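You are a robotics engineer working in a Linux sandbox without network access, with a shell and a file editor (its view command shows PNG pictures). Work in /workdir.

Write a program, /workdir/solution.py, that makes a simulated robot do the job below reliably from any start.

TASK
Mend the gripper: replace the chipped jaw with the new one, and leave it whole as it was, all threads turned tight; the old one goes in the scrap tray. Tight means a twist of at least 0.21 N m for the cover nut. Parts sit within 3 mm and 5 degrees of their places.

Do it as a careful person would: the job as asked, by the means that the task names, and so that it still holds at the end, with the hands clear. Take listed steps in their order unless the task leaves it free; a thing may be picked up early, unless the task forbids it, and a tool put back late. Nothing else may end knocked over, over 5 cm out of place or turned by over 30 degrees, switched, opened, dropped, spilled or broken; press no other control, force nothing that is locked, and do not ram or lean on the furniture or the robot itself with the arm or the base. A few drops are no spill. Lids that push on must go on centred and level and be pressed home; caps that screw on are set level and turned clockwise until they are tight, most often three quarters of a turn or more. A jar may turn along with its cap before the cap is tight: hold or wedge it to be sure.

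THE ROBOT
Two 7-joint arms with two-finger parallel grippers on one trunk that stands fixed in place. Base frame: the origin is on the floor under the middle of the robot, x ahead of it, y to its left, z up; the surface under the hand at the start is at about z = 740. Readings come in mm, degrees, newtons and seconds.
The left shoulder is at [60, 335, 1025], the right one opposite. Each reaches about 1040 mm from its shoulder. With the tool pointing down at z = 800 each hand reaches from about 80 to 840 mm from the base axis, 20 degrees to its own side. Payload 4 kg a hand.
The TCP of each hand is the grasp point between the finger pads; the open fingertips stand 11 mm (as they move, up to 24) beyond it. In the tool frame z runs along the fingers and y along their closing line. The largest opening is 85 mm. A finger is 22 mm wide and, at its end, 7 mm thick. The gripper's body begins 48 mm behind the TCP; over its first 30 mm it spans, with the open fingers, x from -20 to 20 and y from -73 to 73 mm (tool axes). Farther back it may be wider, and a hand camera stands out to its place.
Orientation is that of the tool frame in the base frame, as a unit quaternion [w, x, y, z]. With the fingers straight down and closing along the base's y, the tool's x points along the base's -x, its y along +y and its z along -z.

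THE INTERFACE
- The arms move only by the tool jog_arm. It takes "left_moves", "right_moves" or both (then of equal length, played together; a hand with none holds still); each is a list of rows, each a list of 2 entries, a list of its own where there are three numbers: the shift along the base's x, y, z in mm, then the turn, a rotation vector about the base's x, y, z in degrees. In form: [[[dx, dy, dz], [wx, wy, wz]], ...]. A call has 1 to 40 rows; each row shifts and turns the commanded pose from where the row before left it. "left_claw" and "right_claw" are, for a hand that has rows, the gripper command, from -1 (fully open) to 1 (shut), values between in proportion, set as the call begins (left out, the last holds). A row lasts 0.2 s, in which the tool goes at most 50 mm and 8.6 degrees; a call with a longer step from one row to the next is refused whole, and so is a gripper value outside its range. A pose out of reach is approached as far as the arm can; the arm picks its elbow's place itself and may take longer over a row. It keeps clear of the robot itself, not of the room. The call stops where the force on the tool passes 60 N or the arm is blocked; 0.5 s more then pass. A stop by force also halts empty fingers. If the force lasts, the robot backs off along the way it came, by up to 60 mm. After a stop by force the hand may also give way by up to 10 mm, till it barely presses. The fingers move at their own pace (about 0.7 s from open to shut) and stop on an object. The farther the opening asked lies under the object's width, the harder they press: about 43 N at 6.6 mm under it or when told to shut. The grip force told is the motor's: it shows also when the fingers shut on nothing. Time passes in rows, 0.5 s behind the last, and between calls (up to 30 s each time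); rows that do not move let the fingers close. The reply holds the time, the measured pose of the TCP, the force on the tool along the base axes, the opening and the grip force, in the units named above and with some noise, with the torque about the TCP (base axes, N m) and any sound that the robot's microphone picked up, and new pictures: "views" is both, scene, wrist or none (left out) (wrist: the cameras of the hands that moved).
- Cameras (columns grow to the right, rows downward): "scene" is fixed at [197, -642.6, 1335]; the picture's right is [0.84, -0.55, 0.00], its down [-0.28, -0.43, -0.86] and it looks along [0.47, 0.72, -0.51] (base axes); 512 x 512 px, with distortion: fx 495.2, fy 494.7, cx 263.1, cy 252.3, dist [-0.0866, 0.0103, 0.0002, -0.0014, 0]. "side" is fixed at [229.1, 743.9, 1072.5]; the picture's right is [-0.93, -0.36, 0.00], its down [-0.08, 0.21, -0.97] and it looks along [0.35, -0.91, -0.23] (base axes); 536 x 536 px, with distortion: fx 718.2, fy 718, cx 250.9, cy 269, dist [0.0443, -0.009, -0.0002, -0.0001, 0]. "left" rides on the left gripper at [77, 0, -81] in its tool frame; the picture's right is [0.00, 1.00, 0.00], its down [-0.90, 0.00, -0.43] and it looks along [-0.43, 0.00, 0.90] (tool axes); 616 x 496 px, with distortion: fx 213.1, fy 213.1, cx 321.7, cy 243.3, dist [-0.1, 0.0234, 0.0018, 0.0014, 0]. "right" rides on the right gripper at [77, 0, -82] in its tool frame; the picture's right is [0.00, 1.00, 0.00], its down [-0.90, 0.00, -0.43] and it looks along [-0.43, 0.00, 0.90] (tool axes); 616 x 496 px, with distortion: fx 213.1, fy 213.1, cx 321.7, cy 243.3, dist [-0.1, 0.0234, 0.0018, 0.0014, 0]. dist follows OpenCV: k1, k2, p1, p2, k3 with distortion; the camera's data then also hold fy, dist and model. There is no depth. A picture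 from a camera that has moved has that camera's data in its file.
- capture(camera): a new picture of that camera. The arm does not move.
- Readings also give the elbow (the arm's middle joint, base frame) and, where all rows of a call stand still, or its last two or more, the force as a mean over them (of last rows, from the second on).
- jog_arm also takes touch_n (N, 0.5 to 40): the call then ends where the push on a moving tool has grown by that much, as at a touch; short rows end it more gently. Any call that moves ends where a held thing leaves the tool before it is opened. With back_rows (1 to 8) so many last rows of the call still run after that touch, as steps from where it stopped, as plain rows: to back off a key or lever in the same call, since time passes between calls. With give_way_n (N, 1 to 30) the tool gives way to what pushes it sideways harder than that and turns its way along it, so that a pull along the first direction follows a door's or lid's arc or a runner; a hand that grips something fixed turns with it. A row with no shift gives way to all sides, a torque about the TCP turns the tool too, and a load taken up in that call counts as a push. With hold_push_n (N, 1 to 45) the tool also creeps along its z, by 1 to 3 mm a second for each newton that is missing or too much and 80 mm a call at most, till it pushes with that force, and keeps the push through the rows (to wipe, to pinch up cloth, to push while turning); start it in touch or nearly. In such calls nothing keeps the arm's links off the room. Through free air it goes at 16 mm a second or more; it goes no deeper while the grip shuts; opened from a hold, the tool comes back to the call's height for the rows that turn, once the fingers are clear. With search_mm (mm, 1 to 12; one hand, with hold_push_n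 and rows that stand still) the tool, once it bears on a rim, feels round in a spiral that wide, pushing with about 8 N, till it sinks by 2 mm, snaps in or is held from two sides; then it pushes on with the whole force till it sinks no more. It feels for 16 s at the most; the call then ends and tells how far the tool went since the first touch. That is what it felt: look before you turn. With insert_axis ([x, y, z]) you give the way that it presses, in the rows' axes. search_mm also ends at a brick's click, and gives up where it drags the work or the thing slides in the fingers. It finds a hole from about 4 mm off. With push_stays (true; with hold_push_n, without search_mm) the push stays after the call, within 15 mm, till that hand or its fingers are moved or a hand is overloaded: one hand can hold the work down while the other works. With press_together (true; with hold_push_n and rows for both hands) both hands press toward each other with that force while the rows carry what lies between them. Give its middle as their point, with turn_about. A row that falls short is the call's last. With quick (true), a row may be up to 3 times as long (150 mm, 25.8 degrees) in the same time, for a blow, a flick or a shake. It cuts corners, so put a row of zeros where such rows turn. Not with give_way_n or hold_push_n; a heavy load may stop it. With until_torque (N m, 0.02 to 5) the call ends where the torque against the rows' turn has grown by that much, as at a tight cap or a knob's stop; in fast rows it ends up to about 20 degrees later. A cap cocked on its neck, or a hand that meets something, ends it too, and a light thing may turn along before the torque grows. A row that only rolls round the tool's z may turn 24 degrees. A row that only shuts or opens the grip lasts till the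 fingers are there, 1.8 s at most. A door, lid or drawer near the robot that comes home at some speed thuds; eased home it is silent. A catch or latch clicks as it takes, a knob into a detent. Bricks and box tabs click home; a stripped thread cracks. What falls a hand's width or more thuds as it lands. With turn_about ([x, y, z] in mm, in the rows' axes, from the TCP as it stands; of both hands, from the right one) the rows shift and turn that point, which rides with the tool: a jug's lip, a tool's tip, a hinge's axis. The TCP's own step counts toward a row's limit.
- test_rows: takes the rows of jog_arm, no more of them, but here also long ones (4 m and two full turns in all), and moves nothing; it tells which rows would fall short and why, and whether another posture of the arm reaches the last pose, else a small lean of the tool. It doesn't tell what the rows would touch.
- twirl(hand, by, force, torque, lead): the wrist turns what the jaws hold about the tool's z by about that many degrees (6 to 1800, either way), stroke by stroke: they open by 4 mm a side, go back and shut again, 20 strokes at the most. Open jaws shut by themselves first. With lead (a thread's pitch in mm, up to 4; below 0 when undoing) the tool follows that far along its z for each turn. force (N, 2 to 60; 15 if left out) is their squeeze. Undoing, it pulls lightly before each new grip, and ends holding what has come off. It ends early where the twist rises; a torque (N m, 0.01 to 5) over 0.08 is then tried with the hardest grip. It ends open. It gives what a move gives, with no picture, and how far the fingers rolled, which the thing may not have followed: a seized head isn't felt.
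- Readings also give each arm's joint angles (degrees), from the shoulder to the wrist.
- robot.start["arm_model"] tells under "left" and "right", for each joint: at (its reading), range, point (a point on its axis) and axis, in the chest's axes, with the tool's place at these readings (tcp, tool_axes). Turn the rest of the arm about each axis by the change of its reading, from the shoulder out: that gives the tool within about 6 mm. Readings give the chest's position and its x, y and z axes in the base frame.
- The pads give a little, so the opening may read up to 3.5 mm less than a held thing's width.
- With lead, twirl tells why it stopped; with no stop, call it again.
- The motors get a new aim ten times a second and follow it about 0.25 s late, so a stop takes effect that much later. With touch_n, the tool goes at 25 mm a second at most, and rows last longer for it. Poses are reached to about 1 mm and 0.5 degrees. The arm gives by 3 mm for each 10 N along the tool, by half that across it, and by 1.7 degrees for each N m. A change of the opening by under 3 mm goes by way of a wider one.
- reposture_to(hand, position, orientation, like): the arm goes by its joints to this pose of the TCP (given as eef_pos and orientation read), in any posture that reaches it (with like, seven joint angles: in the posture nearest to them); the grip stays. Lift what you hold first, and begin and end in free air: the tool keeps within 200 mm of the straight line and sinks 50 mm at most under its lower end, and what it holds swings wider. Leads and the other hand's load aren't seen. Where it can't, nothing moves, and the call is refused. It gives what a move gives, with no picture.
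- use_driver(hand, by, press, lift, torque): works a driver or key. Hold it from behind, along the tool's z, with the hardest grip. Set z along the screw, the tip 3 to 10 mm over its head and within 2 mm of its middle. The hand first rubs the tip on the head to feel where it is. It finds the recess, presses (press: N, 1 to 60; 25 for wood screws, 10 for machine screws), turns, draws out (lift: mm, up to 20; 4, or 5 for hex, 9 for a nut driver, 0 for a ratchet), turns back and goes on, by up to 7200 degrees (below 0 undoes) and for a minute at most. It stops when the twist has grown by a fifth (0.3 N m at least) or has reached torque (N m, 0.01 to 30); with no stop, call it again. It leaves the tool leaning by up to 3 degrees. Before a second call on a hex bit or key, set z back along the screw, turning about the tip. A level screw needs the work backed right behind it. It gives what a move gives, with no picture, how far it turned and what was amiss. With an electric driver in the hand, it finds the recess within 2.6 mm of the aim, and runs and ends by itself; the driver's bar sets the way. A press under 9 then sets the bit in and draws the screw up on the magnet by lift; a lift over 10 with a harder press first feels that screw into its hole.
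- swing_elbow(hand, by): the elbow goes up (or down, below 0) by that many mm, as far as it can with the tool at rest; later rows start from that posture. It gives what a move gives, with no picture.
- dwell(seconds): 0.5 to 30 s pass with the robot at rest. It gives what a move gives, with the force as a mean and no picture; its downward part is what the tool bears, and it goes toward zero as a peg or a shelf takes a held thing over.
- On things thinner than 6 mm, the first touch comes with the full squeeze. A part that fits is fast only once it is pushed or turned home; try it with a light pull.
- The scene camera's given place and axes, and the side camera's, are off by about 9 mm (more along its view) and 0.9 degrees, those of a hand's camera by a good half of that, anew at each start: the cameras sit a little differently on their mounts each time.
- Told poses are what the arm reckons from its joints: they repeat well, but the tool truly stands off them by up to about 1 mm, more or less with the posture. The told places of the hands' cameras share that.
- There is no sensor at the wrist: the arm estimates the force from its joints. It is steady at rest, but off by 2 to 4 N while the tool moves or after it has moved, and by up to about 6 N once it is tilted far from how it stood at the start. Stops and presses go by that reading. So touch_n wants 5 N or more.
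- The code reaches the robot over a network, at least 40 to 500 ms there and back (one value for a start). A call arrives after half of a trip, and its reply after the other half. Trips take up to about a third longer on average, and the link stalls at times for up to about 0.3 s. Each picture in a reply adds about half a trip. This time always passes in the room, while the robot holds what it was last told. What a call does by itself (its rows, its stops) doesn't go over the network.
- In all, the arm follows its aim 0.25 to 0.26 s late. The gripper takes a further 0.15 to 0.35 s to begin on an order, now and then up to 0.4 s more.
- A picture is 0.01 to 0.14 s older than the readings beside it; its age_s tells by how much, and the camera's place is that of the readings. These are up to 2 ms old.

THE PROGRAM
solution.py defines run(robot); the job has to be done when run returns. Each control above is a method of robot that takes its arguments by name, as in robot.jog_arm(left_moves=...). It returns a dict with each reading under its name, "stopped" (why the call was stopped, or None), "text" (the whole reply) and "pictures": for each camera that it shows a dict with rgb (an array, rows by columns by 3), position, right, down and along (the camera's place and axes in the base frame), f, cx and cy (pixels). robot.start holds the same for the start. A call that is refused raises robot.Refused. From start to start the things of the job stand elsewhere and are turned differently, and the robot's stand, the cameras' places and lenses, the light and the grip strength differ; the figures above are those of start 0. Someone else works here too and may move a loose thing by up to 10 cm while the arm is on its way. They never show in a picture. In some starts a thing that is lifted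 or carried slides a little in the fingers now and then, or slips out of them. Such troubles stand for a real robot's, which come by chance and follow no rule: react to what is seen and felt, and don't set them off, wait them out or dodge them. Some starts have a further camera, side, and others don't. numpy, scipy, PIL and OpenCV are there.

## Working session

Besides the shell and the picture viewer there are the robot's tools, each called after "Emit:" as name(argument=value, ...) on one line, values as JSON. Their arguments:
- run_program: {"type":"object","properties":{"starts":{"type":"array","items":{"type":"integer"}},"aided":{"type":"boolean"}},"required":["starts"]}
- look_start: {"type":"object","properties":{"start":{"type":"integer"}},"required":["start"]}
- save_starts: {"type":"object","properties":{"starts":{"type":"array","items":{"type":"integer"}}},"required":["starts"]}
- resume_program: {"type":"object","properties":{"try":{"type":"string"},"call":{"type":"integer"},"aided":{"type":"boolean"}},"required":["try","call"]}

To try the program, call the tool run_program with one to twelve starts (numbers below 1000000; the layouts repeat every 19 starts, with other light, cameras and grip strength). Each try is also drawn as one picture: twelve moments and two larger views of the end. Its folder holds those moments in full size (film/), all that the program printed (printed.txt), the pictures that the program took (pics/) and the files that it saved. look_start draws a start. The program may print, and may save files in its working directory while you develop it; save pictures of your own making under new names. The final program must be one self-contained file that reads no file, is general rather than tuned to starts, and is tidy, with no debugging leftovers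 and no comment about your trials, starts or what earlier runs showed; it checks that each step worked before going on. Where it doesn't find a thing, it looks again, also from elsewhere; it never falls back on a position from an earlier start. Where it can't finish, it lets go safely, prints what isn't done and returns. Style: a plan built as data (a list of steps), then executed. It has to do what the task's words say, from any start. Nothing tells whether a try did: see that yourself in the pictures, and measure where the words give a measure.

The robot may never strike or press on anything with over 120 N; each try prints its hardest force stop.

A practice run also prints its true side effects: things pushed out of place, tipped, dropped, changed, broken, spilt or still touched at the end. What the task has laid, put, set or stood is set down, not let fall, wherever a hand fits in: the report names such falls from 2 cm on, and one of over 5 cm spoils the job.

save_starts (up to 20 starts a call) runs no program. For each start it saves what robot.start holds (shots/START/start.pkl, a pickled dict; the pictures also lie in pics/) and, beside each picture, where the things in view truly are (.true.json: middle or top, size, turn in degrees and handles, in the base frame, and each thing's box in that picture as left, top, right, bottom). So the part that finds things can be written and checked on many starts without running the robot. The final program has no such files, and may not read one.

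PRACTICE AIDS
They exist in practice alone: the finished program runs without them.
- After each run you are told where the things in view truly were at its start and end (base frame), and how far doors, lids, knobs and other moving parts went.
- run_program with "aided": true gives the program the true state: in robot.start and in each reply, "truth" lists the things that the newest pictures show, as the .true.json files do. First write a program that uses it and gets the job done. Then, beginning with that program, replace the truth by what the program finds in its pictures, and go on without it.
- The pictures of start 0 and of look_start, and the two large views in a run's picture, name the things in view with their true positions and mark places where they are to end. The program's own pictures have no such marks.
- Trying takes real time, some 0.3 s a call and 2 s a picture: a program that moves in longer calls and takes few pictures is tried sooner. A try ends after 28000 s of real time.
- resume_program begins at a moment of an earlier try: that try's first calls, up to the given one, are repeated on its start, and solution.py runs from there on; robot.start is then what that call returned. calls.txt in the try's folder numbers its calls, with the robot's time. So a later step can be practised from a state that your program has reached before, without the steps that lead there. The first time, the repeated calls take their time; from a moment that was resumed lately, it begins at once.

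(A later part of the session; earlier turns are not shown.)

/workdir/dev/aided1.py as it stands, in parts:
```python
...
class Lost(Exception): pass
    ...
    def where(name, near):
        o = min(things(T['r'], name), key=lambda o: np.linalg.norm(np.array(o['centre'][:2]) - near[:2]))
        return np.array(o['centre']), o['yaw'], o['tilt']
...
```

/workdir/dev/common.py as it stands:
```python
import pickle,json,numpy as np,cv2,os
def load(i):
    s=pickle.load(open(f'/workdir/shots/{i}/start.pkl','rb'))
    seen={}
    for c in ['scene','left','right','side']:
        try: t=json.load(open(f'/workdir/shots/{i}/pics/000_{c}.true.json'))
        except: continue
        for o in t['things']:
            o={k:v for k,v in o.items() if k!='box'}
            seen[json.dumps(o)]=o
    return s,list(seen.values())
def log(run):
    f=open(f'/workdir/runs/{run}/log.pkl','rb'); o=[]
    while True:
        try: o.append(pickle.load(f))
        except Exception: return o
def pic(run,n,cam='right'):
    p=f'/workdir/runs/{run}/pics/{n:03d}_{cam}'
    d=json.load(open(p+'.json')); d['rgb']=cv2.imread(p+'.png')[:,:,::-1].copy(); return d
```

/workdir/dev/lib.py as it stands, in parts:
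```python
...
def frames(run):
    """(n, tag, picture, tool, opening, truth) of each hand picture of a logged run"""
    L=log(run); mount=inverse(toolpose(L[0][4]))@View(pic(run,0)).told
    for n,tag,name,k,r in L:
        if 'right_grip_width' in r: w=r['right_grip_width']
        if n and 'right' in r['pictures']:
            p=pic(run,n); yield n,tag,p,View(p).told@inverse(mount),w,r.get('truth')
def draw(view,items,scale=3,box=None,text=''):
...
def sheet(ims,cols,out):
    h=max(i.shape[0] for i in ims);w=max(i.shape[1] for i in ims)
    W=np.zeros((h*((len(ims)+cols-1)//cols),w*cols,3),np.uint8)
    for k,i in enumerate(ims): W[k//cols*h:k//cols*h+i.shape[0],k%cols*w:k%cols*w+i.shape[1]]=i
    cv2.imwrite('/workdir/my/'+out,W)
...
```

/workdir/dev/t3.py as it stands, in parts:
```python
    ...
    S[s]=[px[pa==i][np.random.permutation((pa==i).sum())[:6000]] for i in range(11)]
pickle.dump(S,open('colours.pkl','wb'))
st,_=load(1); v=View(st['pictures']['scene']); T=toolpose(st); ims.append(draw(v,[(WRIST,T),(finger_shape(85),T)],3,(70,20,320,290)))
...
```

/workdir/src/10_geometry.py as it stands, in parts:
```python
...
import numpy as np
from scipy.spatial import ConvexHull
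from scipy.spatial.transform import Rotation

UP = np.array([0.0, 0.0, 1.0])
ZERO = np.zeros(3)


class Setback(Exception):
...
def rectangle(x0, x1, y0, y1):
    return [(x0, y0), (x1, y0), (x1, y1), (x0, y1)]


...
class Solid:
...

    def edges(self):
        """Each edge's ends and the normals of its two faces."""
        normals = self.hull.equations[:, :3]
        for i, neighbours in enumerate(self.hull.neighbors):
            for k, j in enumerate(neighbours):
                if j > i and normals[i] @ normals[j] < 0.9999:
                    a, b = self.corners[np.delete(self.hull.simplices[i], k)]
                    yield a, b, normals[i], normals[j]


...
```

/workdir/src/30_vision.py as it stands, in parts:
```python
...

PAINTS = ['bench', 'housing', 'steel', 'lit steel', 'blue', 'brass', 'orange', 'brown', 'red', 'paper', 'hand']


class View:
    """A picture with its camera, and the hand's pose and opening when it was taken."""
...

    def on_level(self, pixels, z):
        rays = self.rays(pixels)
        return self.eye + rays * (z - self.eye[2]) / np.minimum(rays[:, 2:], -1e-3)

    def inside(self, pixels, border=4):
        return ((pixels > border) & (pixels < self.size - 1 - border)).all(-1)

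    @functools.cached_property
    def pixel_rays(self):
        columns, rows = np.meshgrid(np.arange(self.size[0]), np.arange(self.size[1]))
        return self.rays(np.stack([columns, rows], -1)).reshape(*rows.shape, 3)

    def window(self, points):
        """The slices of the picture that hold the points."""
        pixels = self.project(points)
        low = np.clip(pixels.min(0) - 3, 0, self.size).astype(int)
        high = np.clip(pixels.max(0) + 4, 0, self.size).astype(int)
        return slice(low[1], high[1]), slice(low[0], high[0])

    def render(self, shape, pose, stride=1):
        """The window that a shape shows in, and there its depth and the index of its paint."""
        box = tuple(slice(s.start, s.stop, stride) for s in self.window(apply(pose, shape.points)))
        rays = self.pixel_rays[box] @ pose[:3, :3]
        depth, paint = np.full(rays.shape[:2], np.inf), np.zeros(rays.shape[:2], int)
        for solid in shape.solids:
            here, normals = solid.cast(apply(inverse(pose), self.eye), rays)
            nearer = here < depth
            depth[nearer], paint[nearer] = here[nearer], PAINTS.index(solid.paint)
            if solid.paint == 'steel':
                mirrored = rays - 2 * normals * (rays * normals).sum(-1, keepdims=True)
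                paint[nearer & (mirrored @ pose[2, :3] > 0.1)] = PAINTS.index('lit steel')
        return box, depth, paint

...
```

```bash
cd /workdir; cat solution.py; cat dev/base.py
```

```text
import numpy as np, cv2, pickle, math
from scipy.spatial.transform import Rotation as Rot

DOWN = np.array([[-1., 0, 0], [0, 1, 0], [0, 0, -1]])
def rz(d): return Rot.from_euler('z', d, degrees=True).as_matrix()
def ry(d): return Rot.from_euler('y', d, degrees=True).as_matrix()
def rx(d): return Rot.from_euler('x', d, degrees=True).as_matrix()
def down(yaw=0, pitch=0): return rz(yaw) @ ry(pitch) @ DOWN
def q2m(q): return Rot.from_quat([q[1], q[2], q[3], q[0]]).as_matrix()

class Arm:
    def __init__(s, robot, side):
        s.r, s.side = robot, side
        s.last = robot.start
        s.sync()
        s.n = 0
    def sync(s):
        s.p, s.R = s.pos, s.rot
    @property
    def pos(s): return np.array(s.last[s.side + '_eef_pos'], float)
    @property
    def rot(s): return q2m(s.last[s.side + '_orientation'])
    @property
    def force(s): return np.array(s.last[s.side + '_contact_force'], float)
    @property
    def width(s): return s.last[s.side + '_grip_width']
    def jog(s, rows, claw=None, **k):
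        a = {s.side + '_moves': [[list(map(float, d)), list(map(float, w))] for d, w in rows]}
        if claw is not None: a[s.side + '_claw'] = float(claw)
        s.last = s.r.jog_arm(**a, **k)
        if s.last['stopped'] or any(x in k for x in ('hold_push_n', 'give_way_n')):
            s.sync()
        else:
            for d, w in rows:
                s.p = s.p + d; s.R = Rot.from_rotvec(w, degrees=True).as_matrix() @ s.R
            if np.linalg.norm(s.p - s.pos) > 6: print('SHORT', [l for l in s.last['text'].split('\n') if 'reach' in l]); s.sync()
        return s.last
    def go(s, p=None, R=None, step=40, width=None, still=0, **k):
        p = s.p if p is None else np.array(p, float); R = s.R if R is None else R
        d = p - s.p; w = Rot.from_matrix(R @ s.R.T).as_rotvec(degrees=True)
        n = max(1, math.ceil(np.linalg.norm(d) / step), math.ceil(np.linalg.norm(w) / 8))
        n = min(n, 40 - still)
        return s.jog([(d / n, w / n)] * n + [(np.zeros(3), np.zeros(3))] * still, None if width is None else 1 - 2 * width / 85, **k)
    def grip(s, width, **k):
        return s.jog([(np.zeros(3), np.zeros(3))], 1 - 2 * width / 85, **k)
    def say(s, tag):
        L = s.last
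        print(tag, 't', L['clock'], 'pos', s.pos, 'cmd', s.p.round(1), 'F', s.force, 'T', L[s.side + '_wrist_torque'], 'w', s.width, 'gf', L[s.side + '_grip_force'], 'stop', str(L['stopped'])[:90], {k: v for k, v in L.items() if not k.startswith(('left', 'right', 'chest', 'stopped')) and k not in ('text', 'pictures', 'clock', 'stopped', 'truth', 'arm_model')})
    def snap(s, tag, cam=None):
        cam = cam or s.side
        r = s.r.capture(camera=cam)
        pickle.dump({'pic': r['pictures'][cam], 'truth': r.get('truth'), 'pos': s.pos, 'rot': s.rot, 'w': s.width}, open(f'{tag}.pkl', 'wb'))
        return r
CAM = np.array([77., 0, -81.5]); ALONG = np.array([-.43, 0, .903])
def view_pose(target, dist, R):
    return np.array(target, float) - R @ ALONG * dist - R @ CAM
def things(r, name):
    t = r['truth']
    if isinstance(t, dict): t = t.get('things') or [o for v in t.values() for o in (v['things'] if isinstance(v, dict) else v)]
    return [o for o in t if o['name'] == name]
Z3 = np.zeros(3)
def tr(a, *names):
    r = a.r.capture(camera=a.side)
    print('   TRUTH', [(o['name'], o['centre'], o['yaw'], o['tilt']) for n in names for o in things(r, n)])
def extra(a):
    print('   ', [l for l in a.last['text'].split('\n') if not l.startswith(('left_', 'right_e', 'right_o', 'right_c', 'right_w', 'right_g', 'chest', 'clock'))])
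def roll(a, deg, step=20, dz=0, **k):
    n = math.ceil(abs(deg) / step)
    return a.jog([(np.array([0, 0, dz / n]), a.R[:, 2] * deg / n)] * n, **k)
def exact(a, p, R=None, tol=0.25):
    p = np.array(p, float); R = a.R if R is None else R
    a.go(p, R)
    for i in range(4):
        e = p - a.pos; w = Rot.from_matrix(R @ a.rot.T).as_rotvec(degrees=True)
        print('      err', e.round(2), w.round(2), a.last['clock'])
        if np.linalg.norm(e[:2]) < tol and np.linalg.norm(w) < .25: break
        a.jog([(e, w)])
class Rec:
    """Development proxy: logs every call."""
    def __init__(s, robot):
        s._r = robot; s.start = robot.start; s.Refused = robot.Refused; s.n = 0; s.tag = ''
        s._f = open('log.pkl', 'wb'); s._put('start', {}, robot.start)
    def _put(s, name, k, r):
        import pickle
        r = dict(r); r['pictures'] = list(r.get('pictures') or {})
        pickle.dump((s.n, s.tag, name, k, r), s._f); s._f.flush()
    def __getattr__(s, name):
        f = getattr(s._r, name)
        def call(**k):
            r = f(**k); s.n += 1; s._put(name, k, r); return r
        return call
class Lost(Exception): pass
def run(robot):
    import sys
    out = sys.stdout; sys.stdout = open('log.txt', 'w', buffering=1)
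    try: job(Rec(robot))
    except Lost as e: print('LOST', e); print('LOST', e, file=out)
    finally: sys.stdout = out
def job(robot):
    a = Arm(robot, 'right'); l = Arm(robot, 'left')
    T = {}
    def look(tag):
        robot.tag = tag; r = robot.capture(camera='right'); robot.tag = ''
        T['r'] = r
        print('LOOK', tag, robot.n, a.pos, [(o['name'], o['centre'], o['yaw'], o['tilt']) for o in r['truth'] if o['name'] not in ('scrap', 'leaflet')])
    def where(name, near):
        o = min(things(T['r'], name), key=lambda o: np.linalg.norm(np.array(o['centre'][:2]) - near[:2]))
        return np.array(o['centre']), o['yaw'], o['tilt']
    def held(tag):
        if a.last['stopped']: a.say('STOPPED ' + tag)
        if a.width < 5 or a.last['right_grip_force'] < 5:
            a.say('EMPTY ' + tag); extra(a); look('lost'); p = a.pos
            a.go([p[0], p[1], max(p[2], 930)], width=85); look('lost'); a.go(R=down(-45)); look('lost'); a.go(R=down(-150)); look('lost'); robot.capture(camera='scene')
            raise Lost(tag)
    def at(p, z): return np.array([p[0], p[1], z], float)
    def carry(tag, p, R, z, zend):
        a.go(at(a.p, z), step=12); held(tag + ' lift'); look(tag + '_held')
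        if abs(Rot.from_matrix(R @ a.R.T).magnitude()) > 1.2: a.go(at((p + a.p) / 2, z), down(-135), step=25); held(tag + ' carry')
        a.go(at(p, z), R, step=25); held(tag + ' carry')
        a.go(at(p, zend), step=12); held(tag + ' lower'); look(tag + '_over')
    def put(tag, z, width, search=True):
        a.go(at(a.p, z - 5), step=3, touch_n=6); a.say(tag + ' put'); held(tag + ' put')
        if search and a.pos[2] > z + 2:
            a.jog([(Z3, Z3)] * 3, hold_push_n=8, search_mm=3); a.say('SEARCH ' + tag); extra(a)
        if width: a.grip(width); a.go(at(a.p, max(a.p[2] + 60, 0))); look(tag + '_put')
    def over(p, R, z, width):
        a.go(at(a.p, 930))
        if abs(Rot.from_matrix(R @ a.R.T).magnitude()) > 1.2: a.go(at((p + a.p) / 2, 930), down(-135))
        a.go(at(p, 930), R, width=width); a.go(at(p, z))
    def take(tag, p, z, R=None):
        a.go(at(p, a.p[2]), R); a.go(at(p, z), step=10); a.say(tag + ' at'); a.grip(0); a.say(tag + ' grip'); held(tag + ' grip')
    U = np.array(things(robot.start, 'gripper cover')[0]['centre'])
    J = np.array(things(robot.start, 'new jaw')[0]['centre'])
    tray = np.array(things(robot.start, 'scrap tray')[0]['centre'])
    l.go([380, 480, 1100], down(-40))
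    a.go([480, U[1], 1050], down(0)); look('survey')
    for yaw, pitch, d in [(0, -20, 200), (0, 0, 185), (-90, 15, 195), (-90, 0, 185), (-180, 0, 185), (-270, 0, 185)]:
        R = down(yaw, pitch); a.go(view_pose(at(U, 820), d, R), R); look('calib')
    a.go(R=down(-180))
    R = down(-90)
    spots = [np.array([x, y, 0.]) for x in range(340, 720, 10) for y in range(-480, 120, 10)]
    taken = [(U, 115), (J, 70), (tray, 100)]
    def spot(r):
        s = min((s for s in spots if s[0] + r < 720 and all(np.linalg.norm((s - c)[:2]) > r + q for c, q in taken)), key=lambda s: np.linalg.norm((s - U)[:2]) + .2 * np.linalg.norm(s[:2] - [60, -335]))
        taken.append((s, r)); return s
    pc = spot(85); pn = [spot(35), spot(35)]
    def s(t):
        L = a.last
        print(t, L['clock'], a.pos, 'j7', L['right_joint angles'][6], 'F', a.force, 'Tz', L['right_wrist_torque'][2], 'w', a.width, str(L['stopped'])[:110])
    for k, dx in enumerate((-44, 44)):
        n = U + [dx, 0, 0]
        over(n, R, 900, 37); look('nut_pre'); a.go(at(n, 849), step=10); roll(a, 160, 23)
        for i in range(12):
            z = 849 + i * 240 / 360
            a.go(at(n, min(z, 855)), down(-250)); a.grip(0); s('shut')
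            roll(a, -240, 23, dz=2); s('out')
            if i >= 8:
                a.go(a.p + [0, 0, 5], step=2, touch_n=8); s('pull')
                if not a.last['stopped'] and a.force[2] > -4: break
            a.grip(37); roll(a, 240, 23)
        else: raise Lost('nut stuck')
        a.go(at(a.p, 880), step=10); held('nut lift')
        carry('nut', pn[k], R, 900, 785); put('nut', 769, 40, False)
    over(U, R, 900, 42); look('cover_pre'); take('cover', U, 845); carry('cover', pc, R, 915, 785); put('cover', 773, 45, False)
    c, _, _ = where('gripper cover', pc)
    over(U, R, 900, 30); look('wedge_pre'); take('wedge', U, 838); carry('wedge', c, R, 940, 835)
    c, _, _ = where('gripper cover', pc); w, _, _ = where('drive wedge', pc); a.go(a.p + at(c - w, 0)); put('wedge', 810, 30)
    over(U + [0, -50, 0], down(-90, 25), 910, 40); look('old_pre'); take('old', U + [0, -50, 0], 856); carry('old', tray + [-18, -25, 0], down(-135, 25), 945, 825); put('old', 808, 40, False)
    a.go(at(a.p, 930)); a.go(at(U, 930), R); look('empty')
    a.go([480, U[1] - 50, 1030], down(0), width=85); look('survey')
    J, yaw, _ = where('new jaw', J)
    g = J + rz(yaw) @ [11, 0, 0]
    ty = min((y for y in yaw + np.arange(-720, 720, 180) if -225 < y < 0), key=lambda y: abs(y + 90)); flip = round((ty - yaw) / 180) % 2
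    tilt = 15 if np.hypot(g[0] - 60, g[1] + 335) > 680 else 0
    over(g, down(ty, tilt), 890, 45); look('new_pre'); J, yaw2, _ = where('new jaw', J); ty += (yaw2 - yaw + 180) % 360 - 180; g = J + rz(yaw2) @ [11, 0, 0]
    take('new', g, 805, down(ty, tilt)); carry('new', U + [0, -45, 0], down(-270 if flip else -90, tilt), 945, 885)
    j, _, _ = where('new jaw', U); a.go(a.p + at(U + [0, -34.5, 0] - j, 0)); put('new', 857, 40)
    over(pc, R, 870, 30); look('wedge_pre2'); w, yaw, _ = where('drive wedge', pc); take('wedge', w, 810, down(yaw)); carry('wedge', U, R, 940, 880)
    w, _, _ = where('drive wedge', U); a.go(a.p + at(U - w, 0)); put('wedge', 838, 30)
    over(pc, R, 850, 45); look('cover_pre2'); c, yaw, _ = where('gripper cover', pc); take('cover', c, 773, down(yaw)); carry('cover', U, R, 915, 906)
    c, _, _ = where('gripper cover', U); a.go(a.p + at(U - c, 0)); put('cover', 845, 42)
    for k, dx in enumerate((-44, 44)):
        n = U + [dx, 0, 0]
        over(pn[k], R, 850, 42); look('nut_pre2'); c, _, _ = where('cover nut', pn[k]); take('nut', c, 769); carry('nut', n, R, 900, 868)
        c, _, _ = where('cover nut', n); a.go(a.p + at(n - c, 0)); put('nut', 855, 0)
        z = a.pos[2] - 1; a.go(at(n, z)); roll(a, 160, 20, dz=-.44, until_torque=.35); s('in'); z -= .44
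        for i in range(12):
            a.grip(37); roll(a, -120, 23); a.go(at(n, z), down(-10)); a.grip(0); s('shut')
            roll(a, 240, 20, dz=-.667, until_torque=.35); s('in'); z -= .667
            if a.last['stopped']: break
        look('nut_tight'); a.grip(37); s('open'); a.go(at(n, 849), down(-100)); a.grip(0); s('shut')
        for i in range(5): roll(a, 3); s('step')
        look('nut_tight'); a.grip(37); s('open'); a.go(at(n, 849), down(-100))
        a.last = robot.twirl(hand='right', by=90, force=40, torque=.35 + .15 * k, lead=1); a.sync(); s('twirl'); extra(a)
        a.go(at(n, 900), R); look('nut_done')
    a.go(at(U, 950)); look('end')
import numpy as np, cv2, pickle, math
from scipy.spatial.transform import Rotation as Rot

DOWN = np.array([[-1., 0, 0], [0, 1, 0], [0, 0, -1]])
def rz(d): return Rot.from_euler('z', d, degrees=True).as_matrix()
def ry(d): return Rot.from_euler('y', d, degrees=True).as_matrix()
def rx(d): return Rot.from_euler('x', d, degrees=True).as_matrix()
def down(yaw=0, pitch=0): return rz(yaw) @ ry(pitch) @ DOWN
def q2m(q): return Rot.from_quat([q[1], q[2], q[3], q[0]]).as_matrix()

class Arm:
    def __init__(s, robot, side):
        s.r, s.side = robot, side
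        s.last = robot.start
        s.sync()
        s.n = 0
    def sync(s):
        s.p, s.R = s.pos, s.rot
    @property
    def pos(s): return np.array(s.last[s.side + '_eef_pos'], float)
    @property
    def rot(s): return q2m(s.last[s.side + '_orientation'])
    @property
    def force(s): return np.array(s.last[s.side + '_contact_force'], float)
    @property
    def width(s): return s.last[s.side + '_grip_width']
    def jog(s, rows, claw=None, **k):
        a = {s.side + '_moves': [[list(map(float, d)), list(map(float, w))] for d, w in rows]}
        if claw is not None: a[s.side + '_claw'] = float(claw)
        s.last = s.r.jog_arm(**a, **k)
        if s.last['stopped'] or any(x in k for x in ('hold_push_n', 'give_way_n')):
            s.sync()
        else:
            for d, w in rows:
                s.p = s.p + d; s.R = Rot.from_rotvec(w, degrees=True).as_matrix() @ s.R
            if np.linalg.norm(s.p - s.pos) > 6: print('SHORT', [l for l in s.last['text'].split('\n') if 'reach' in l]); s.sync()
        return s.last
    def go(s, p=None, R=None, step=40, width=None, still=0, **k):
        p = s.p if p is None else np.array(p, float); R = s.R if R is None else R
        d = p - s.p; w = Rot.from_matrix(R @ s.R.T).as_rotvec(degrees=True)
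        n = max(1, math.ceil(np.linalg.norm(d) / step), math.ceil(np.linalg.norm(w) / 8))
        n = min(n, 40 - still)
        return s.jog([(d / n, w / n)] * n + [(np.zeros(3), np.zeros(3))] * still, None if width is None else 1 - 2 * width / 85, **k)
    def grip(s, width, **k):
        return s.jog([(np.zeros(3), np.zeros(3))], 1 - 2 * width / 85, **k)
    def say(s, tag):
        L = s.last
        print(tag, 't', L['clock'], 'pos', s.pos, 'cmd', s.p.round(1), 'F', s.force, 'T', L[s.side + '_wrist_torque'], 'w', s.width, 'gf', L[s.side + '_grip_force'], 'stop', str(L['stopped'])[:90], {k: v for k, v in L.items() if not k.startswith(('left', 'right', 'chest', 'stopped')) and k not in ('text', 'pictures', 'clock', 'stopped', 'truth', 'arm_model')})
    def snap(s, tag, cam=None):
        cam = cam or s.side
        r = s.r.capture(camera=cam)
        pickle.dump({'pic': r['pictures'][cam], 'truth': r.get('truth'), 'pos': s.pos, 'rot': s.rot, 'w': s.width}, open(f'{tag}.pkl', 'wb'))
        return r
CAM = np.array([77., 0, -81.5]); ALONG = np.array([-.43, 0, .903])
def view_pose(target, dist, R):
    return np.array(target, float) - R @ ALONG * dist - R @ CAM
def things(r, name):
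    t = r['truth']
    if isinstance(t, dict): t = t.get('things') or [o for v in t.values() for o in (v['things'] if isinstance(v, dict) else v)]
    return [o for o in t if o['name'] == name]
Z3 = np.zeros(3)
def tr(a, *names):
    r = a.r.capture(camera=a.side)
    print('   TRUTH', [(o['name'], o['centre'], o['yaw'], o['tilt']) for n in names for o in things(r, n)])
def extra(a):
    print('   ', [l for l in a.last['text'].split('\n') if not l.startswith(('left_', 'right_e', 'right_o', 'right_c', 'right_w', 'right_g', 'chest', 'clock'))])
def roll(a, deg, step=20, dz=0, **k):
    n = math.ceil(abs(deg) / step)
    return a.jog([(np.array([0, 0, dz / n]), a.R[:, 2] * deg / n)] * n, **k)
def exact(a, p, R=None, tol=0.25):
    p = np.array(p, float); R = a.R if R is None else R
    a.go(p, R)
    for i in range(4):
        e = p - a.pos; w = Rot.from_matrix(R @ a.rot.T).as_rotvec(degrees=True)
        print('      err', e.round(2), w.round(2), a.last['clock'])
        if np.linalg.norm(e[:2]) < tol and np.linalg.norm(w) < .25: break
        a.jog([(e, w)])
```

```bash
cd /workdir; head -30 runs/008_start0/calls.txt | cut -c1-160; cd dev; python -c "
from common import *
L=log('008_start0')
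print([(n,tag) for n,tag,name,k,r in L if r['pictures']][:14]); print(len(L))
import glob
for s in (0,1,3,5,7,8,12,17):
    L=log(f'008_start{s}'); print(s,len([1 for x in L if 'right' in x[4]['pictures']]),len(glob.glob(f'../runs/008_start{s}/pics/*_right.png')))
"; cat ../runs/008_start0/pics/004_right.json
```

```text
1 3.0 s jog_arm
2 5.4 s jog_arm
3 5.5 s capture
4 7.6 s jog_arm
5 7.7 s capture
6 9.1 s jog_arm
7 9.2 s capture
8 12.4 s jog_arm
9 12.4 s capture
10 13.6 s jog_arm
11 13.7 s capture
12 16.7 s jog_arm
13 16.8 s capture
14 19.8 s jog_arm
15 19.9 s capture
16 23.0 s jog_arm
17 23.8 s jog_arm
18 25.6 s jog_arm
19 27.4 s jog_arm
20 28.1 s jog_arm
21 28.2 s capture
22 30.1 s jog_arm
23 32.6 s jog_arm
24 33.4 s jog_arm
25 35.0 s jog_arm
26 38.8 s jog_arm
27 40.4 s jog_arm
28 44.2 s jog_arm
29 45.0 s jog_arm
30 46.4 s jog_arm
[(0, ''), (3, 'survey'), (5, 'calib'), (7, 'calib'), (9, 'calib'), (11, 'calib'), (13, 'calib'), (15, 'calib'), (21, 'nut_pre'), (76, 'nut_held'), (80, 'nut_over'), (84, 'nut_put'), (88, 'nut_pre'), (143, 'nut_held')]
168
0 21 21
1 55 55
3 18 18
5 55 55
7 55 55
8 55 55
12 55 55
17 55 55
{"position": [403.0, -100.5, 1131.5], "right": [0.0016, 1.0, 0.0017], "down": [0.9023, -0.0022, 0.4312], "along": [0.4312, 0.0009, -0.9023], "f": 213.1, "cx": 321.7, "cy": 243.3, "fy": 213.1, "dist": [-0.1, 0.0234, 0.0018, 0.0014, 0], "model": "radial", "age_s": 0.037}
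```

```bash
cd /workdir/dev; python - <<'E'
s=open('lib.py').read()
s=s.replace("""    for n,tag,name,k,r in L:
        if 'right_grip_width'""","""    ids=iter(sorted(int(os.path.basename(f).split('_')[0]) for f in glob.glob(f'/workdir/runs/{run}/pics/*_right.png'))[1:])
    for n,tag,name,k,r in L:
        if 'right_grip_width'""").replace("p=pic(run,n); yield","p=pic(run,next(ids)); yield")
open('lib.py','w').write(s)
E
time python t3.py
```

```text
0 [-0.74  0.32 -1.02] [ 0.43  0.14 -0.24] [-0.14  0.26 -1.11] -89.88 0.7 1.3 [121.63 143.35 131.41] 4.1
1 [ 1.74 -2.51 -6.33] [0.29 0.17 0.3 ] [0.43 0.08 0.13] -89.99 0.74 2.3 [119.38 143.37 132.36] 16.8
3 [ 2.7   0.43 -1.38] [ 0.38 -0.21  0.2 ] [ 0.94 -2.2   1.39] -90.28 0.36 1.5 [107.14 134.24 125.73] 4.1
5 [-6.48  2.35 -0.55] [-0.61  2.48 -1.09] [ 2.63 -2.43  7.72] -87.88 0.22 2.7 [154.43 182.67 164.52] 15.2
7 [ 0.69 -3.68 12.  ] [ 0.03  0.09 -0.81] [ 0.56  0.26 -0.06] -89.71 0.7 1.9 [117.31 142.14 130.24] 10.4
8 [-1.85 -2.37  1.91] [-0.46 -0.35  0.9 ] [ 1.76 -0.26  1.03] -90.52 0.68 2.3 [120.31 133.54 118.46] 13.1
12 [ 2.33 -4.16  9.78] [-0.23 -0.14  0.24] [ 0.43 -0.61 -0.19] -90.35 0.68 1.7 [ 96.22 117.42 106.59] 11.0
17 [-3.96 -4.92 -4.87] [-2.19  1.15 -1.71] [ 1.9  -2.33  3.79] -85.73 0.18 1.6 [116.49 137.74 123.75] 11.3
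real	1m26.982s
user	1m10.671s
sys	0m2.937s
```

View /workdir/my/a.png

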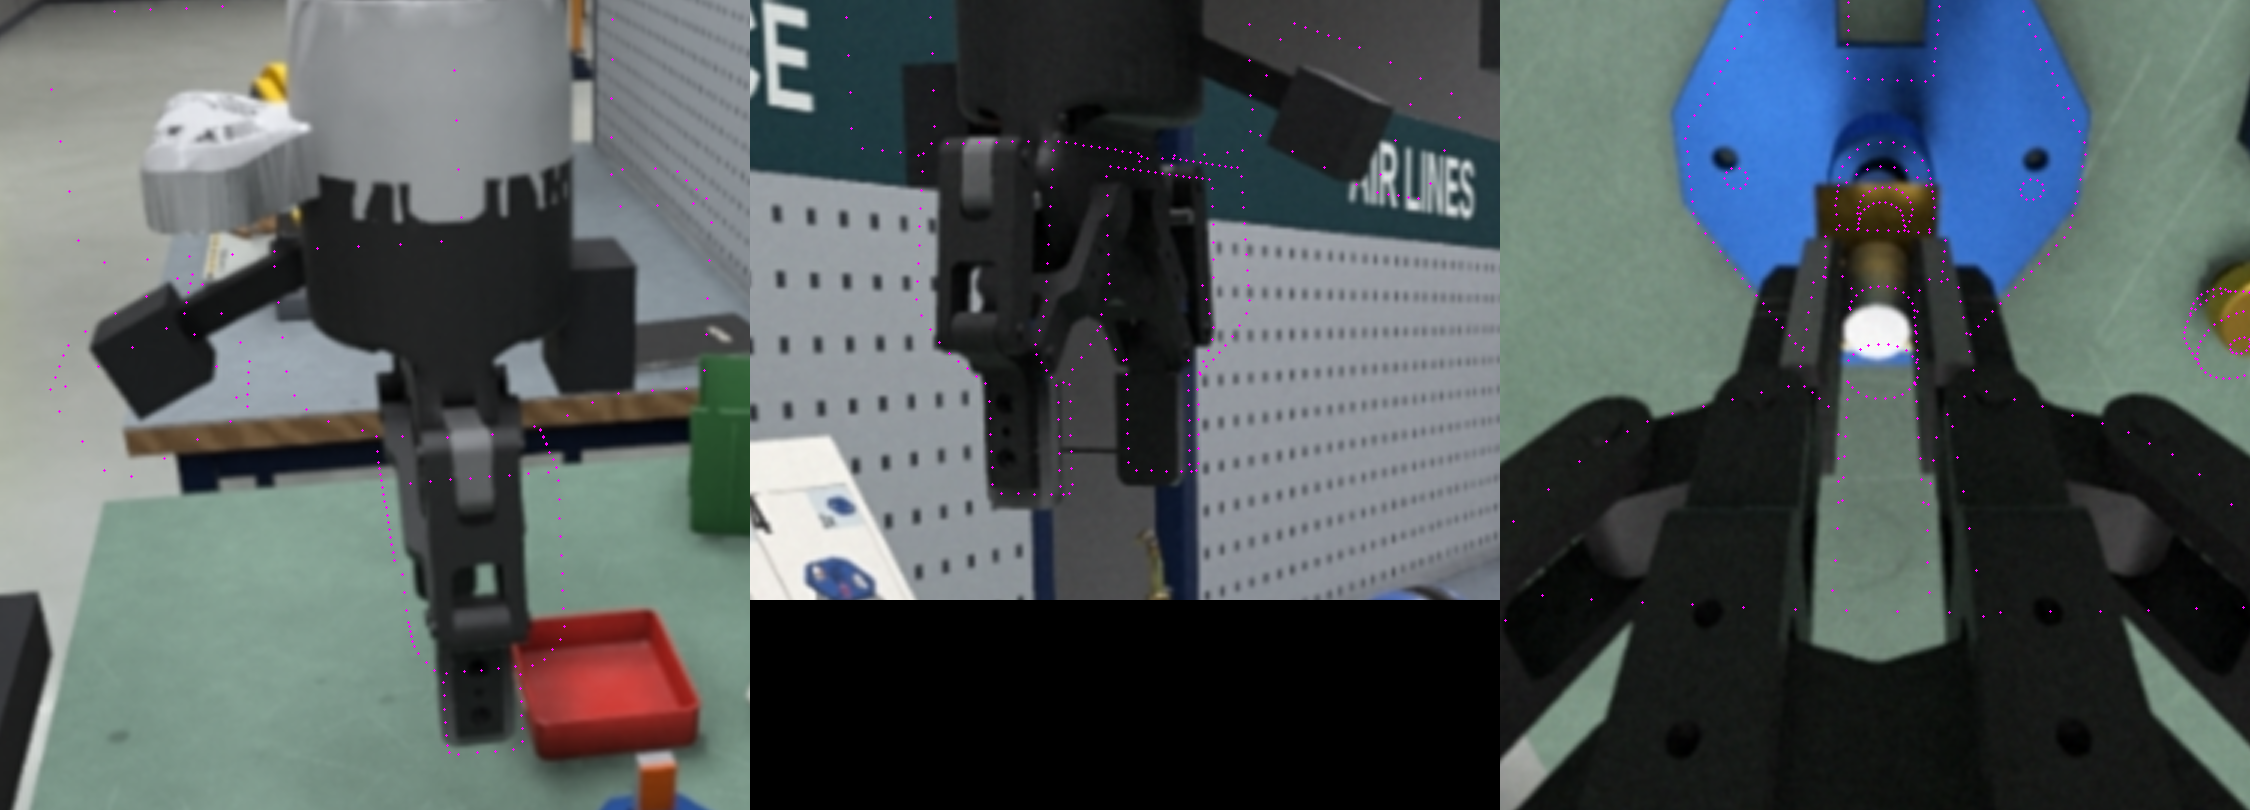

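```bash
cd /workdir/dev; python -c "import matplotlib; print(matplotlib.__version__)"; python -c "import sklearn" ; cat > t4.py <<'E'
from lib import *
S=pickle.load(open('colours.pkl','rb'))
ims=[]
for i,name in enumerate(PAINTS):
    im=np.full((300,600,3),255,np.uint8)
    for s in (0,1,7,8,12):
        b=np.median(S[s][0],0); c=S[s][i]
        if not len(c): continue
        n=c/b*np.array([120,143,131]); l=np.log(n+8)
        u=l[:,0]-l[:,1]; v=l[:,2]-l[:,1]; L=l.mean(1)
        col=c[:,::-1].clip(0,235).astype(np.uint8)
        im[(150-v*80).clip(0,299).astype(int),(150+u*80).clip(0,299).astype(int)]=col
        im[(299-(L-2.5)*90).clip(0,299).astype(int),(450+u*300).clip(300,599).astype(int)]=col
    for x in (150,450): cv2.line(im,(x,0),(x,299),(255,200,255),1)
    cv2.line(im,(0,150),(299,150),(255,200,255),1); cv2.rectangle(im,(0,0),(599,299),0,1)
    cv2.putText(im,name,(4,14),0,.5,(0,0,255),1); ims.append(im)
sheet(ims,3,'a.png')
E
python t4.py
```

```text
Traceback (most recent call last):
  File "<string>", line 1, in <module>
    import matplotlib; print(matplotlib.__version__)
    ^^^^^^^^^^^^^^^^^
ModuleNotFoundError: No module named 'matplotlib'
Traceback (most recent call last):
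  File "<string>", line 1, in <module>
    import sklearn
ModuleNotFoundError: No module named 'sklearn'
```

View /workdir/my/a.png

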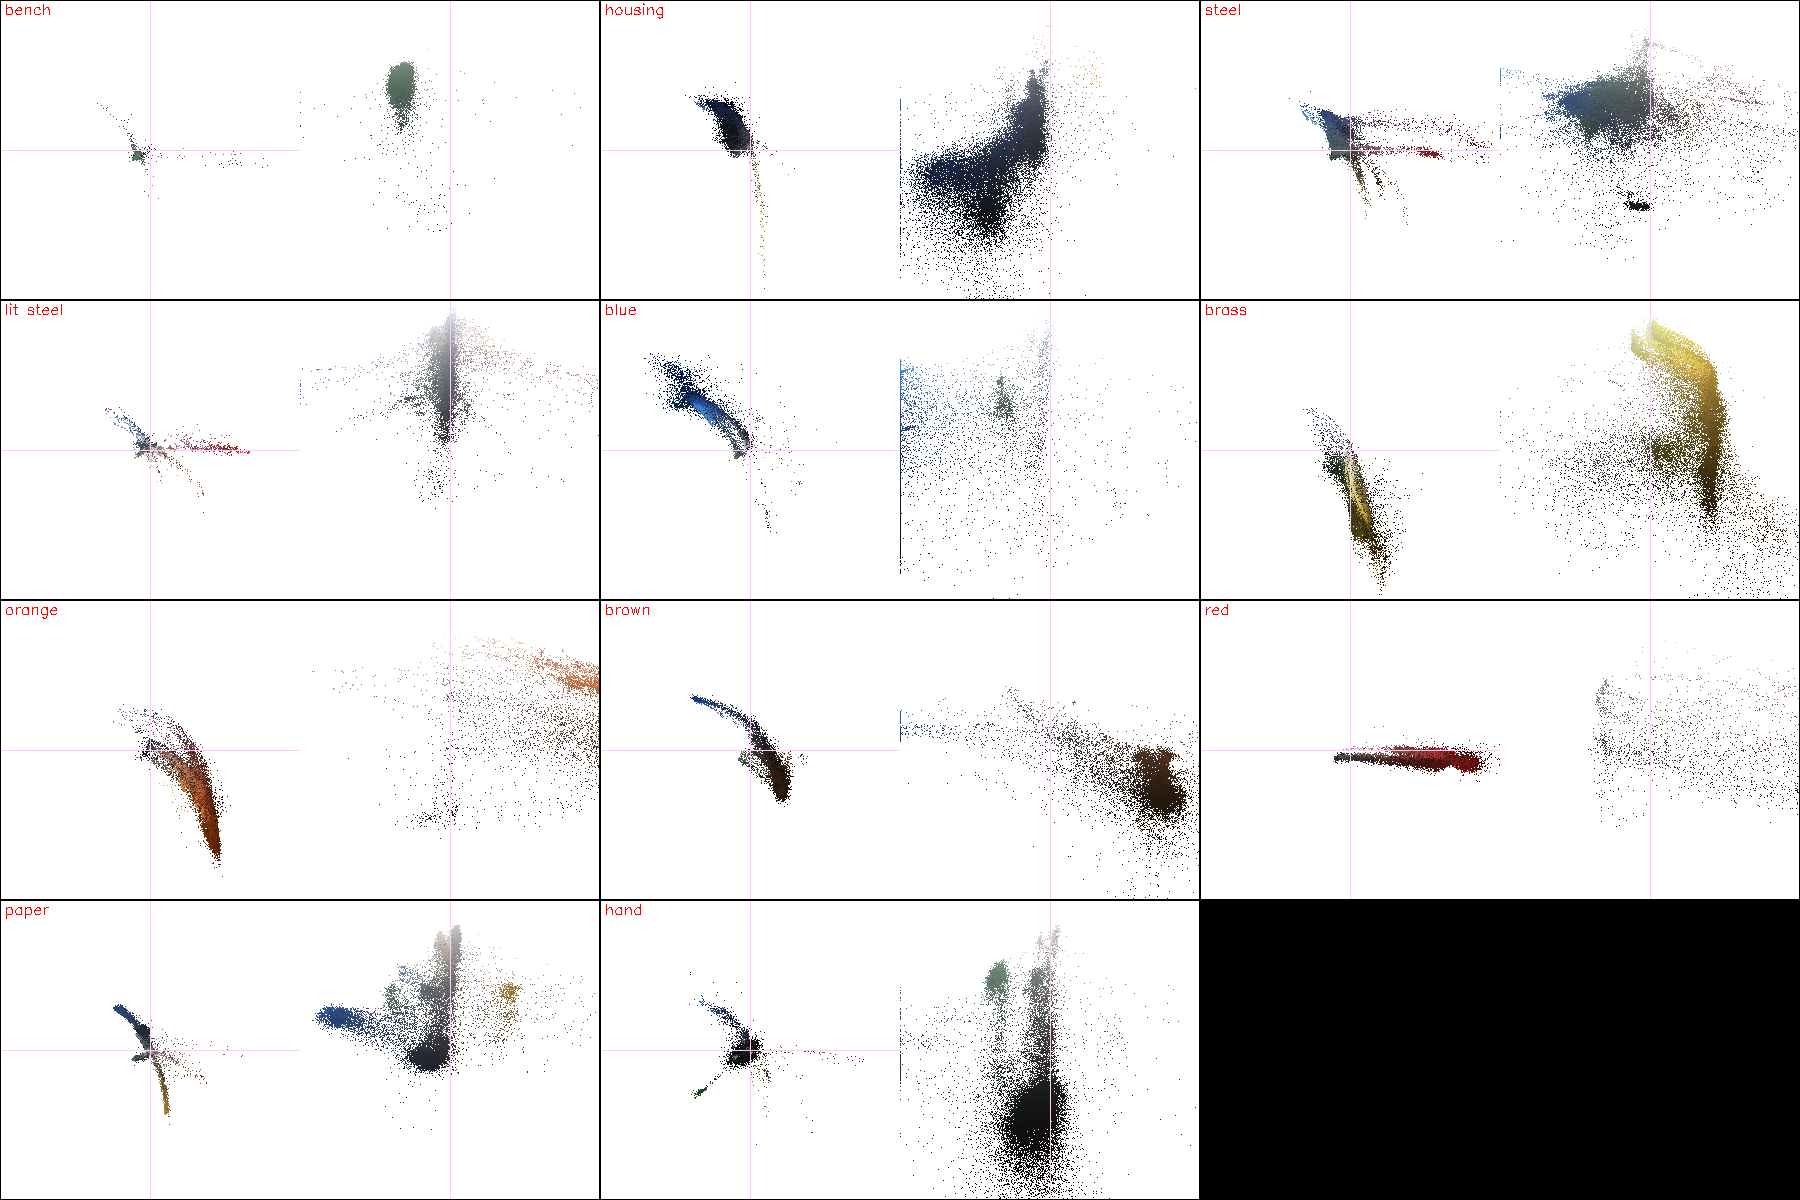

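```bash
cd /workdir/dev; cat > t5.py <<'E'
from lib import *
ims=[]
for s,tags in ((1,['survey','calib']),(5,['survey','new_pre']),(17,['survey','empty']),(12,['old_over','wedge_pre2','nut_pre2'])):
    F=list(frames(f'008_start{s}'))
    for t in tags:
        f=[f for f in F if f[1]==t][-1]; im=f[2]['rgb'][:,:,::-1].copy(); cv2.putText(im,f'{s} {t}',(4,14),0,.5,(0,255,255),1); ims.append(im)
sheet(ims,3,'b.png')
E
python t5.py
```

```text
(no output)
```

View /workdir/my/b.png

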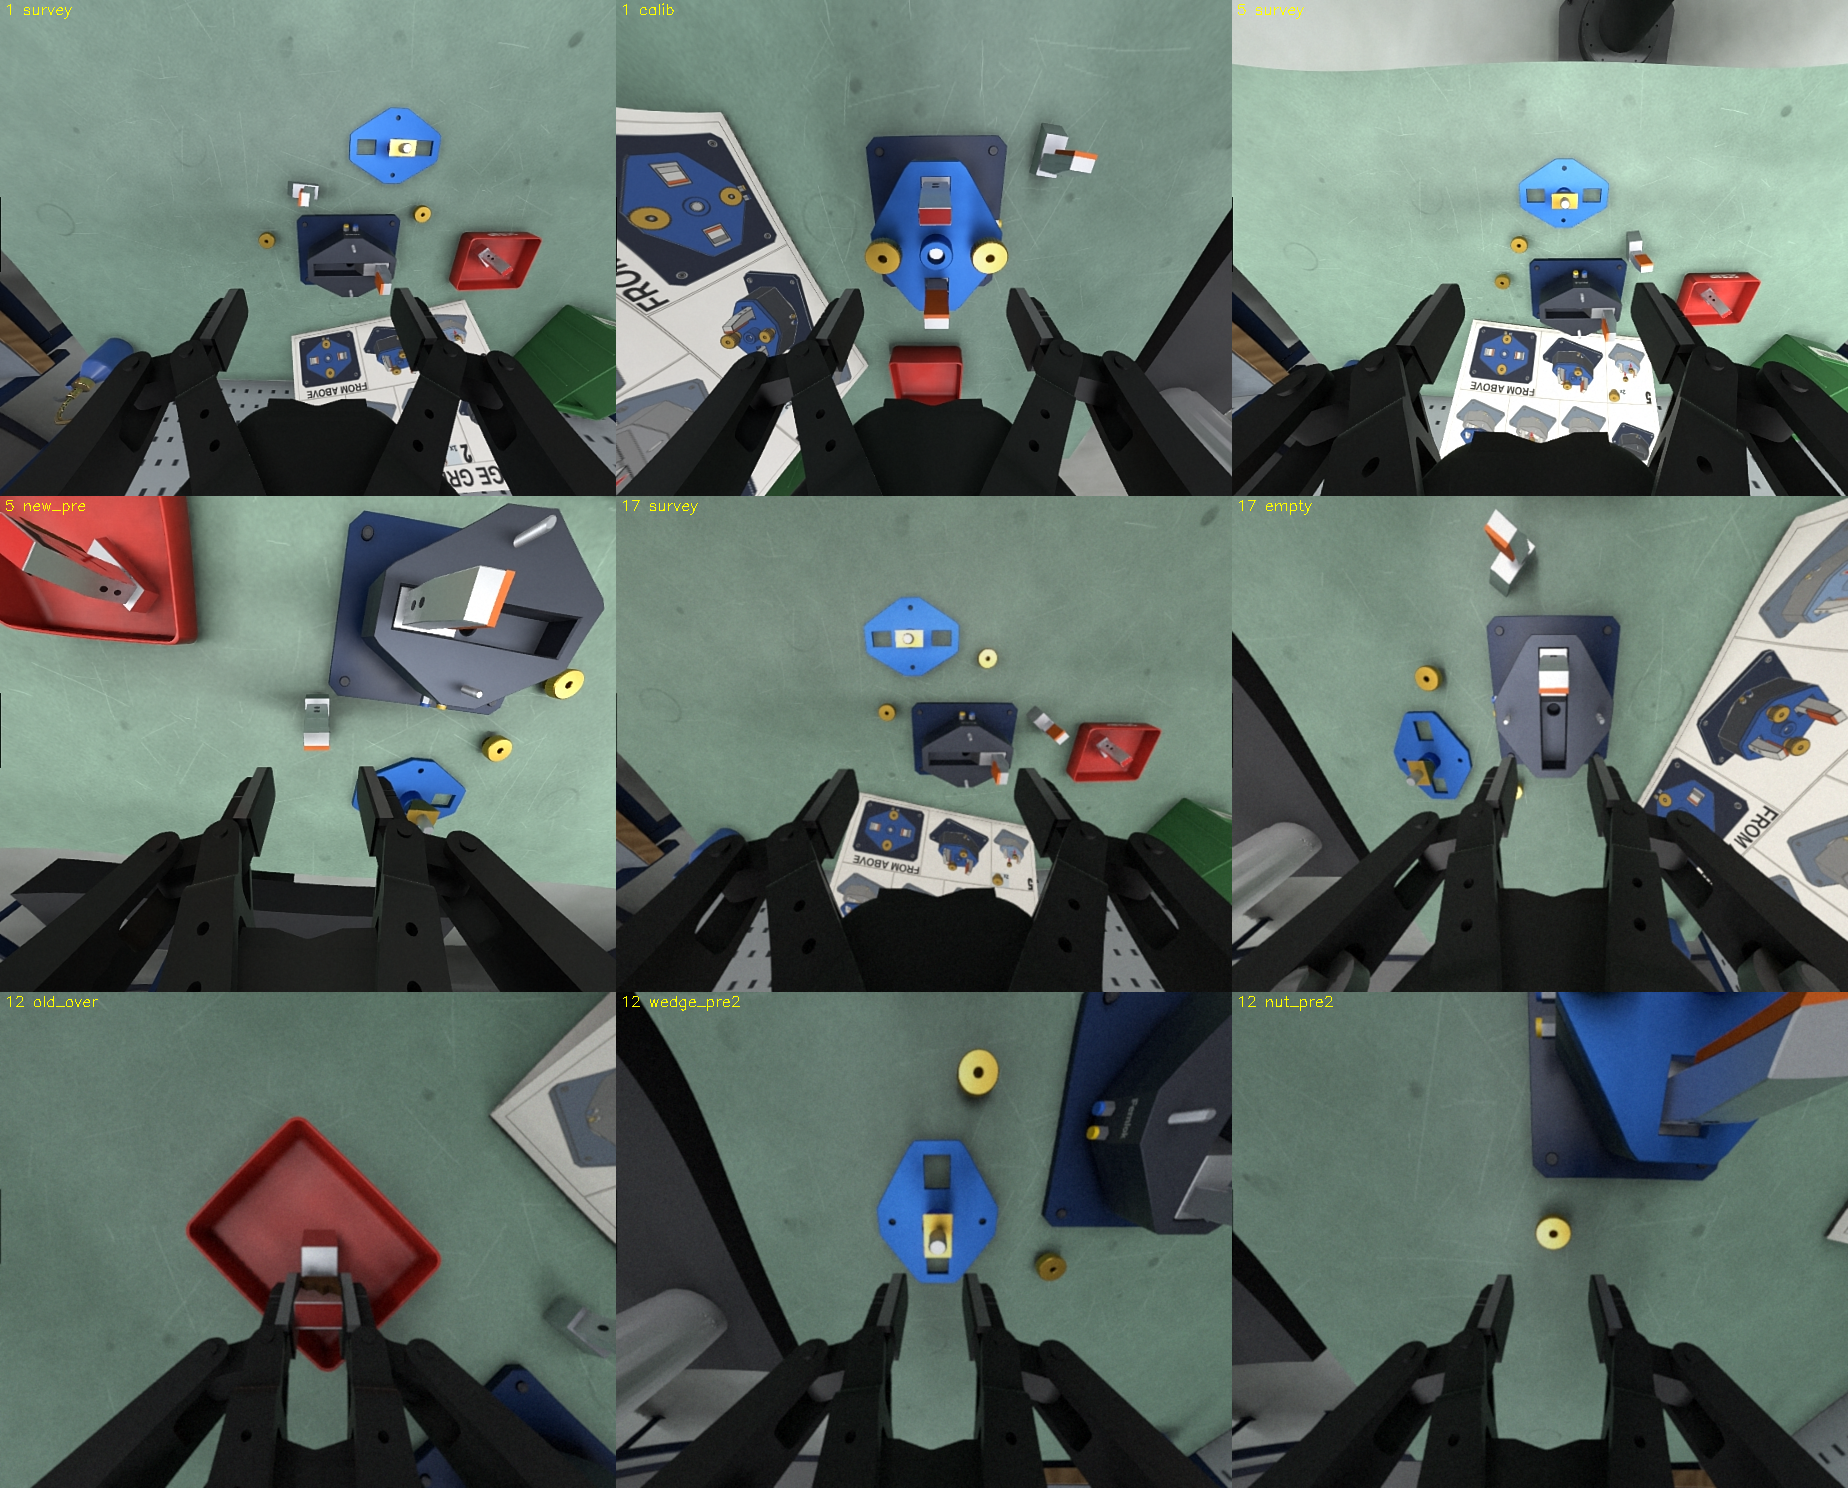

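```bash
cd /workdir; python - <<'E'
s=open('src/10_geometry.py').read()
s=s.replace("from scipy.spatial import ConvexHull\n","from scipy.optimize import least_squares\nfrom scipy.spatial import ConvexHull\n")
s=s.replace("ZERO = np.zeros(3)\n","ZERO = np.zeros(3)\nRANDOM = np.random.default_rng(0)\n")
s=s.replace('''    def edges(self):
''','''    def patches(self, area):
        """Points strewn over the faces, one for so much area, and the normals there."""
        triangles = self.corners[self.hull.simplices]
        sides = triangles[:, 1:] - triangles[:, :1]
        areas = np.cumsum(np.linalg.norm(np.cross(sides[:, 0], sides[:, 1]), axis=1) / 2)
        index = np.searchsorted(areas, np.arange(area / 2, areas[-1], area))
        shares = np.outer(np.arange(len(index)), (0.7549, 0.5698)) % 1
        shares = np.where(shares.sum(1, keepdims=True) > 1, 1 - shares, shares)
        return triangles[index, 0] + np.einsum('nk,nkj->nj', shares, sides[index]), self.hull.equations[index, :3]

    def edges(self):
''')
open('src/10_geometry.py','w').write(s)

s=open('src/30_vision.py').read()
s=s.replace('''PAINTS = ['bench', 'housing', 'steel', 'lit steel', 'blue', 'brass', 'orange', 'brown', 'red', 'paper', 'hand']
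''','''# A pixel has the tint of the nearest of these colours, once the picture is balanced on the bench.
SWATCHES = {
    'green': [(120, 143, 131)],
    'dim green': [(68, 82, 75)],
    'black': [(16, 18, 17), (34, 36, 36)],
    'slate': [(45, 52, 72), (14, 24, 42), (98, 104, 124)],
    'grey': [(75, 75, 77), (135, 135, 137)],
    'white': [(215, 215, 215)],
    'blue': [(50, 115, 215), (15, 50, 115), (115, 175, 250)],
    'brass': [(200, 165, 50), (90, 70, 12), (250, 238, 145), (62, 62, 22)],
    'orange': [(220, 110, 45), (130, 55, 12), (235, 160, 115)],
    'brown': [(56, 36, 20)],
    'red': [(200, 50, 45), (115, 20, 17), (215, 110, 108)],
}
PAINTS = ['bench', 'housing', 'steel', 'lit steel', 'blue', 'brass', 'orange', 'brown', 'red', 'paper', 'hand']
STEEL, LIT_STEEL = PAINTS.index('steel'), PAINTS.index('lit steel')


def colour_code(rgb):
    red, green, blue = np.moveaxis(np.log(np.asarray(rgb, np.float32) + 8), -1, 0)
    return np.stack([red - green, blue - green, (red + green + blue) / 12], -1)


def tints_of(rgb):
    """For each pixel the index of its tint."""
    red, green, blue = np.moveaxis(rgb, -1, 0)
    bench = (green > 1.04 * red) & (green < 1.5 * red) & (green > 0.97 * blue) & (green > 60)
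    gain = SWATCHES['green'][0] / np.median(rgb[bench], 0) if bench.mean() > 0.02 else 1
    gain = 1 + (gain - 1) * np.clip((255 - rgb) / 30, 0, 1)
    swatches = colour_code([colour for colours in SWATCHES.values() for colour in colours])
    tints = np.array([i for i, colours in enumerate(SWATCHES.values()) for _ in colours])
    return tints[(2 * colour_code(rgb * gain) @ swatches.T - (swatches ** 2).sum(1)).argmax(-1)]
''')
s=s.replace('''    def window(self, points):''','''    @functools.cached_property
    def tints(self):
        return tints_of(self.rgb)

    @functools.cached_property
    def grain(self):
        """The edges near each pixel as a complex number: their clearness, and twice their normal's angle."""
        slope = (cv2.Sobel(self.rgb, -1, 1, 0) + 1j * cv2.Sobel(self.rgb, -1, 0, 1)) / 8
        grain = (slope ** 2).sum(2)
        grain /= abs(grain) + (3 + 0.07 * self.rgb.mean(2)) ** 2
        return cv2.GaussianBlur(grain.real, (0, 0), 1) + 1j * cv2.GaussianBlur(grain.imag, (0, 0), 1)

    def window(self, points):''')
s=s.replace("= PAINTS.index('lit steel')\n        return box","= LIT_STEEL\n        return box")
open('src/30_vision.py','w').write(s)
E
cd dev; cat > t5.py <<'E'
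from lib import *
ims=[]
pal=np.array([v[0] for v in SWATCHES.values()],np.uint8)[:,::-1]
for s,tags in ((1,['survey','calib']),(5,['survey','new_pre']),(17,['survey','empty']),(12,['old_over']),(0,['lost']),(3,['lost'])):
    F=list(frames(f'008_start{s}'))
    for t in tags:
        f=[f for f in F if f[1]==t][-1]; im=pal[View(f[2]).tints].copy(); cv2.putText(im,f'{s} {t}',(4,14),0,.5,(0,255,255),1); ims.append(im)
sheet(ims,3,'b.png')
E
python t5.py
```

```text
(no output)
```

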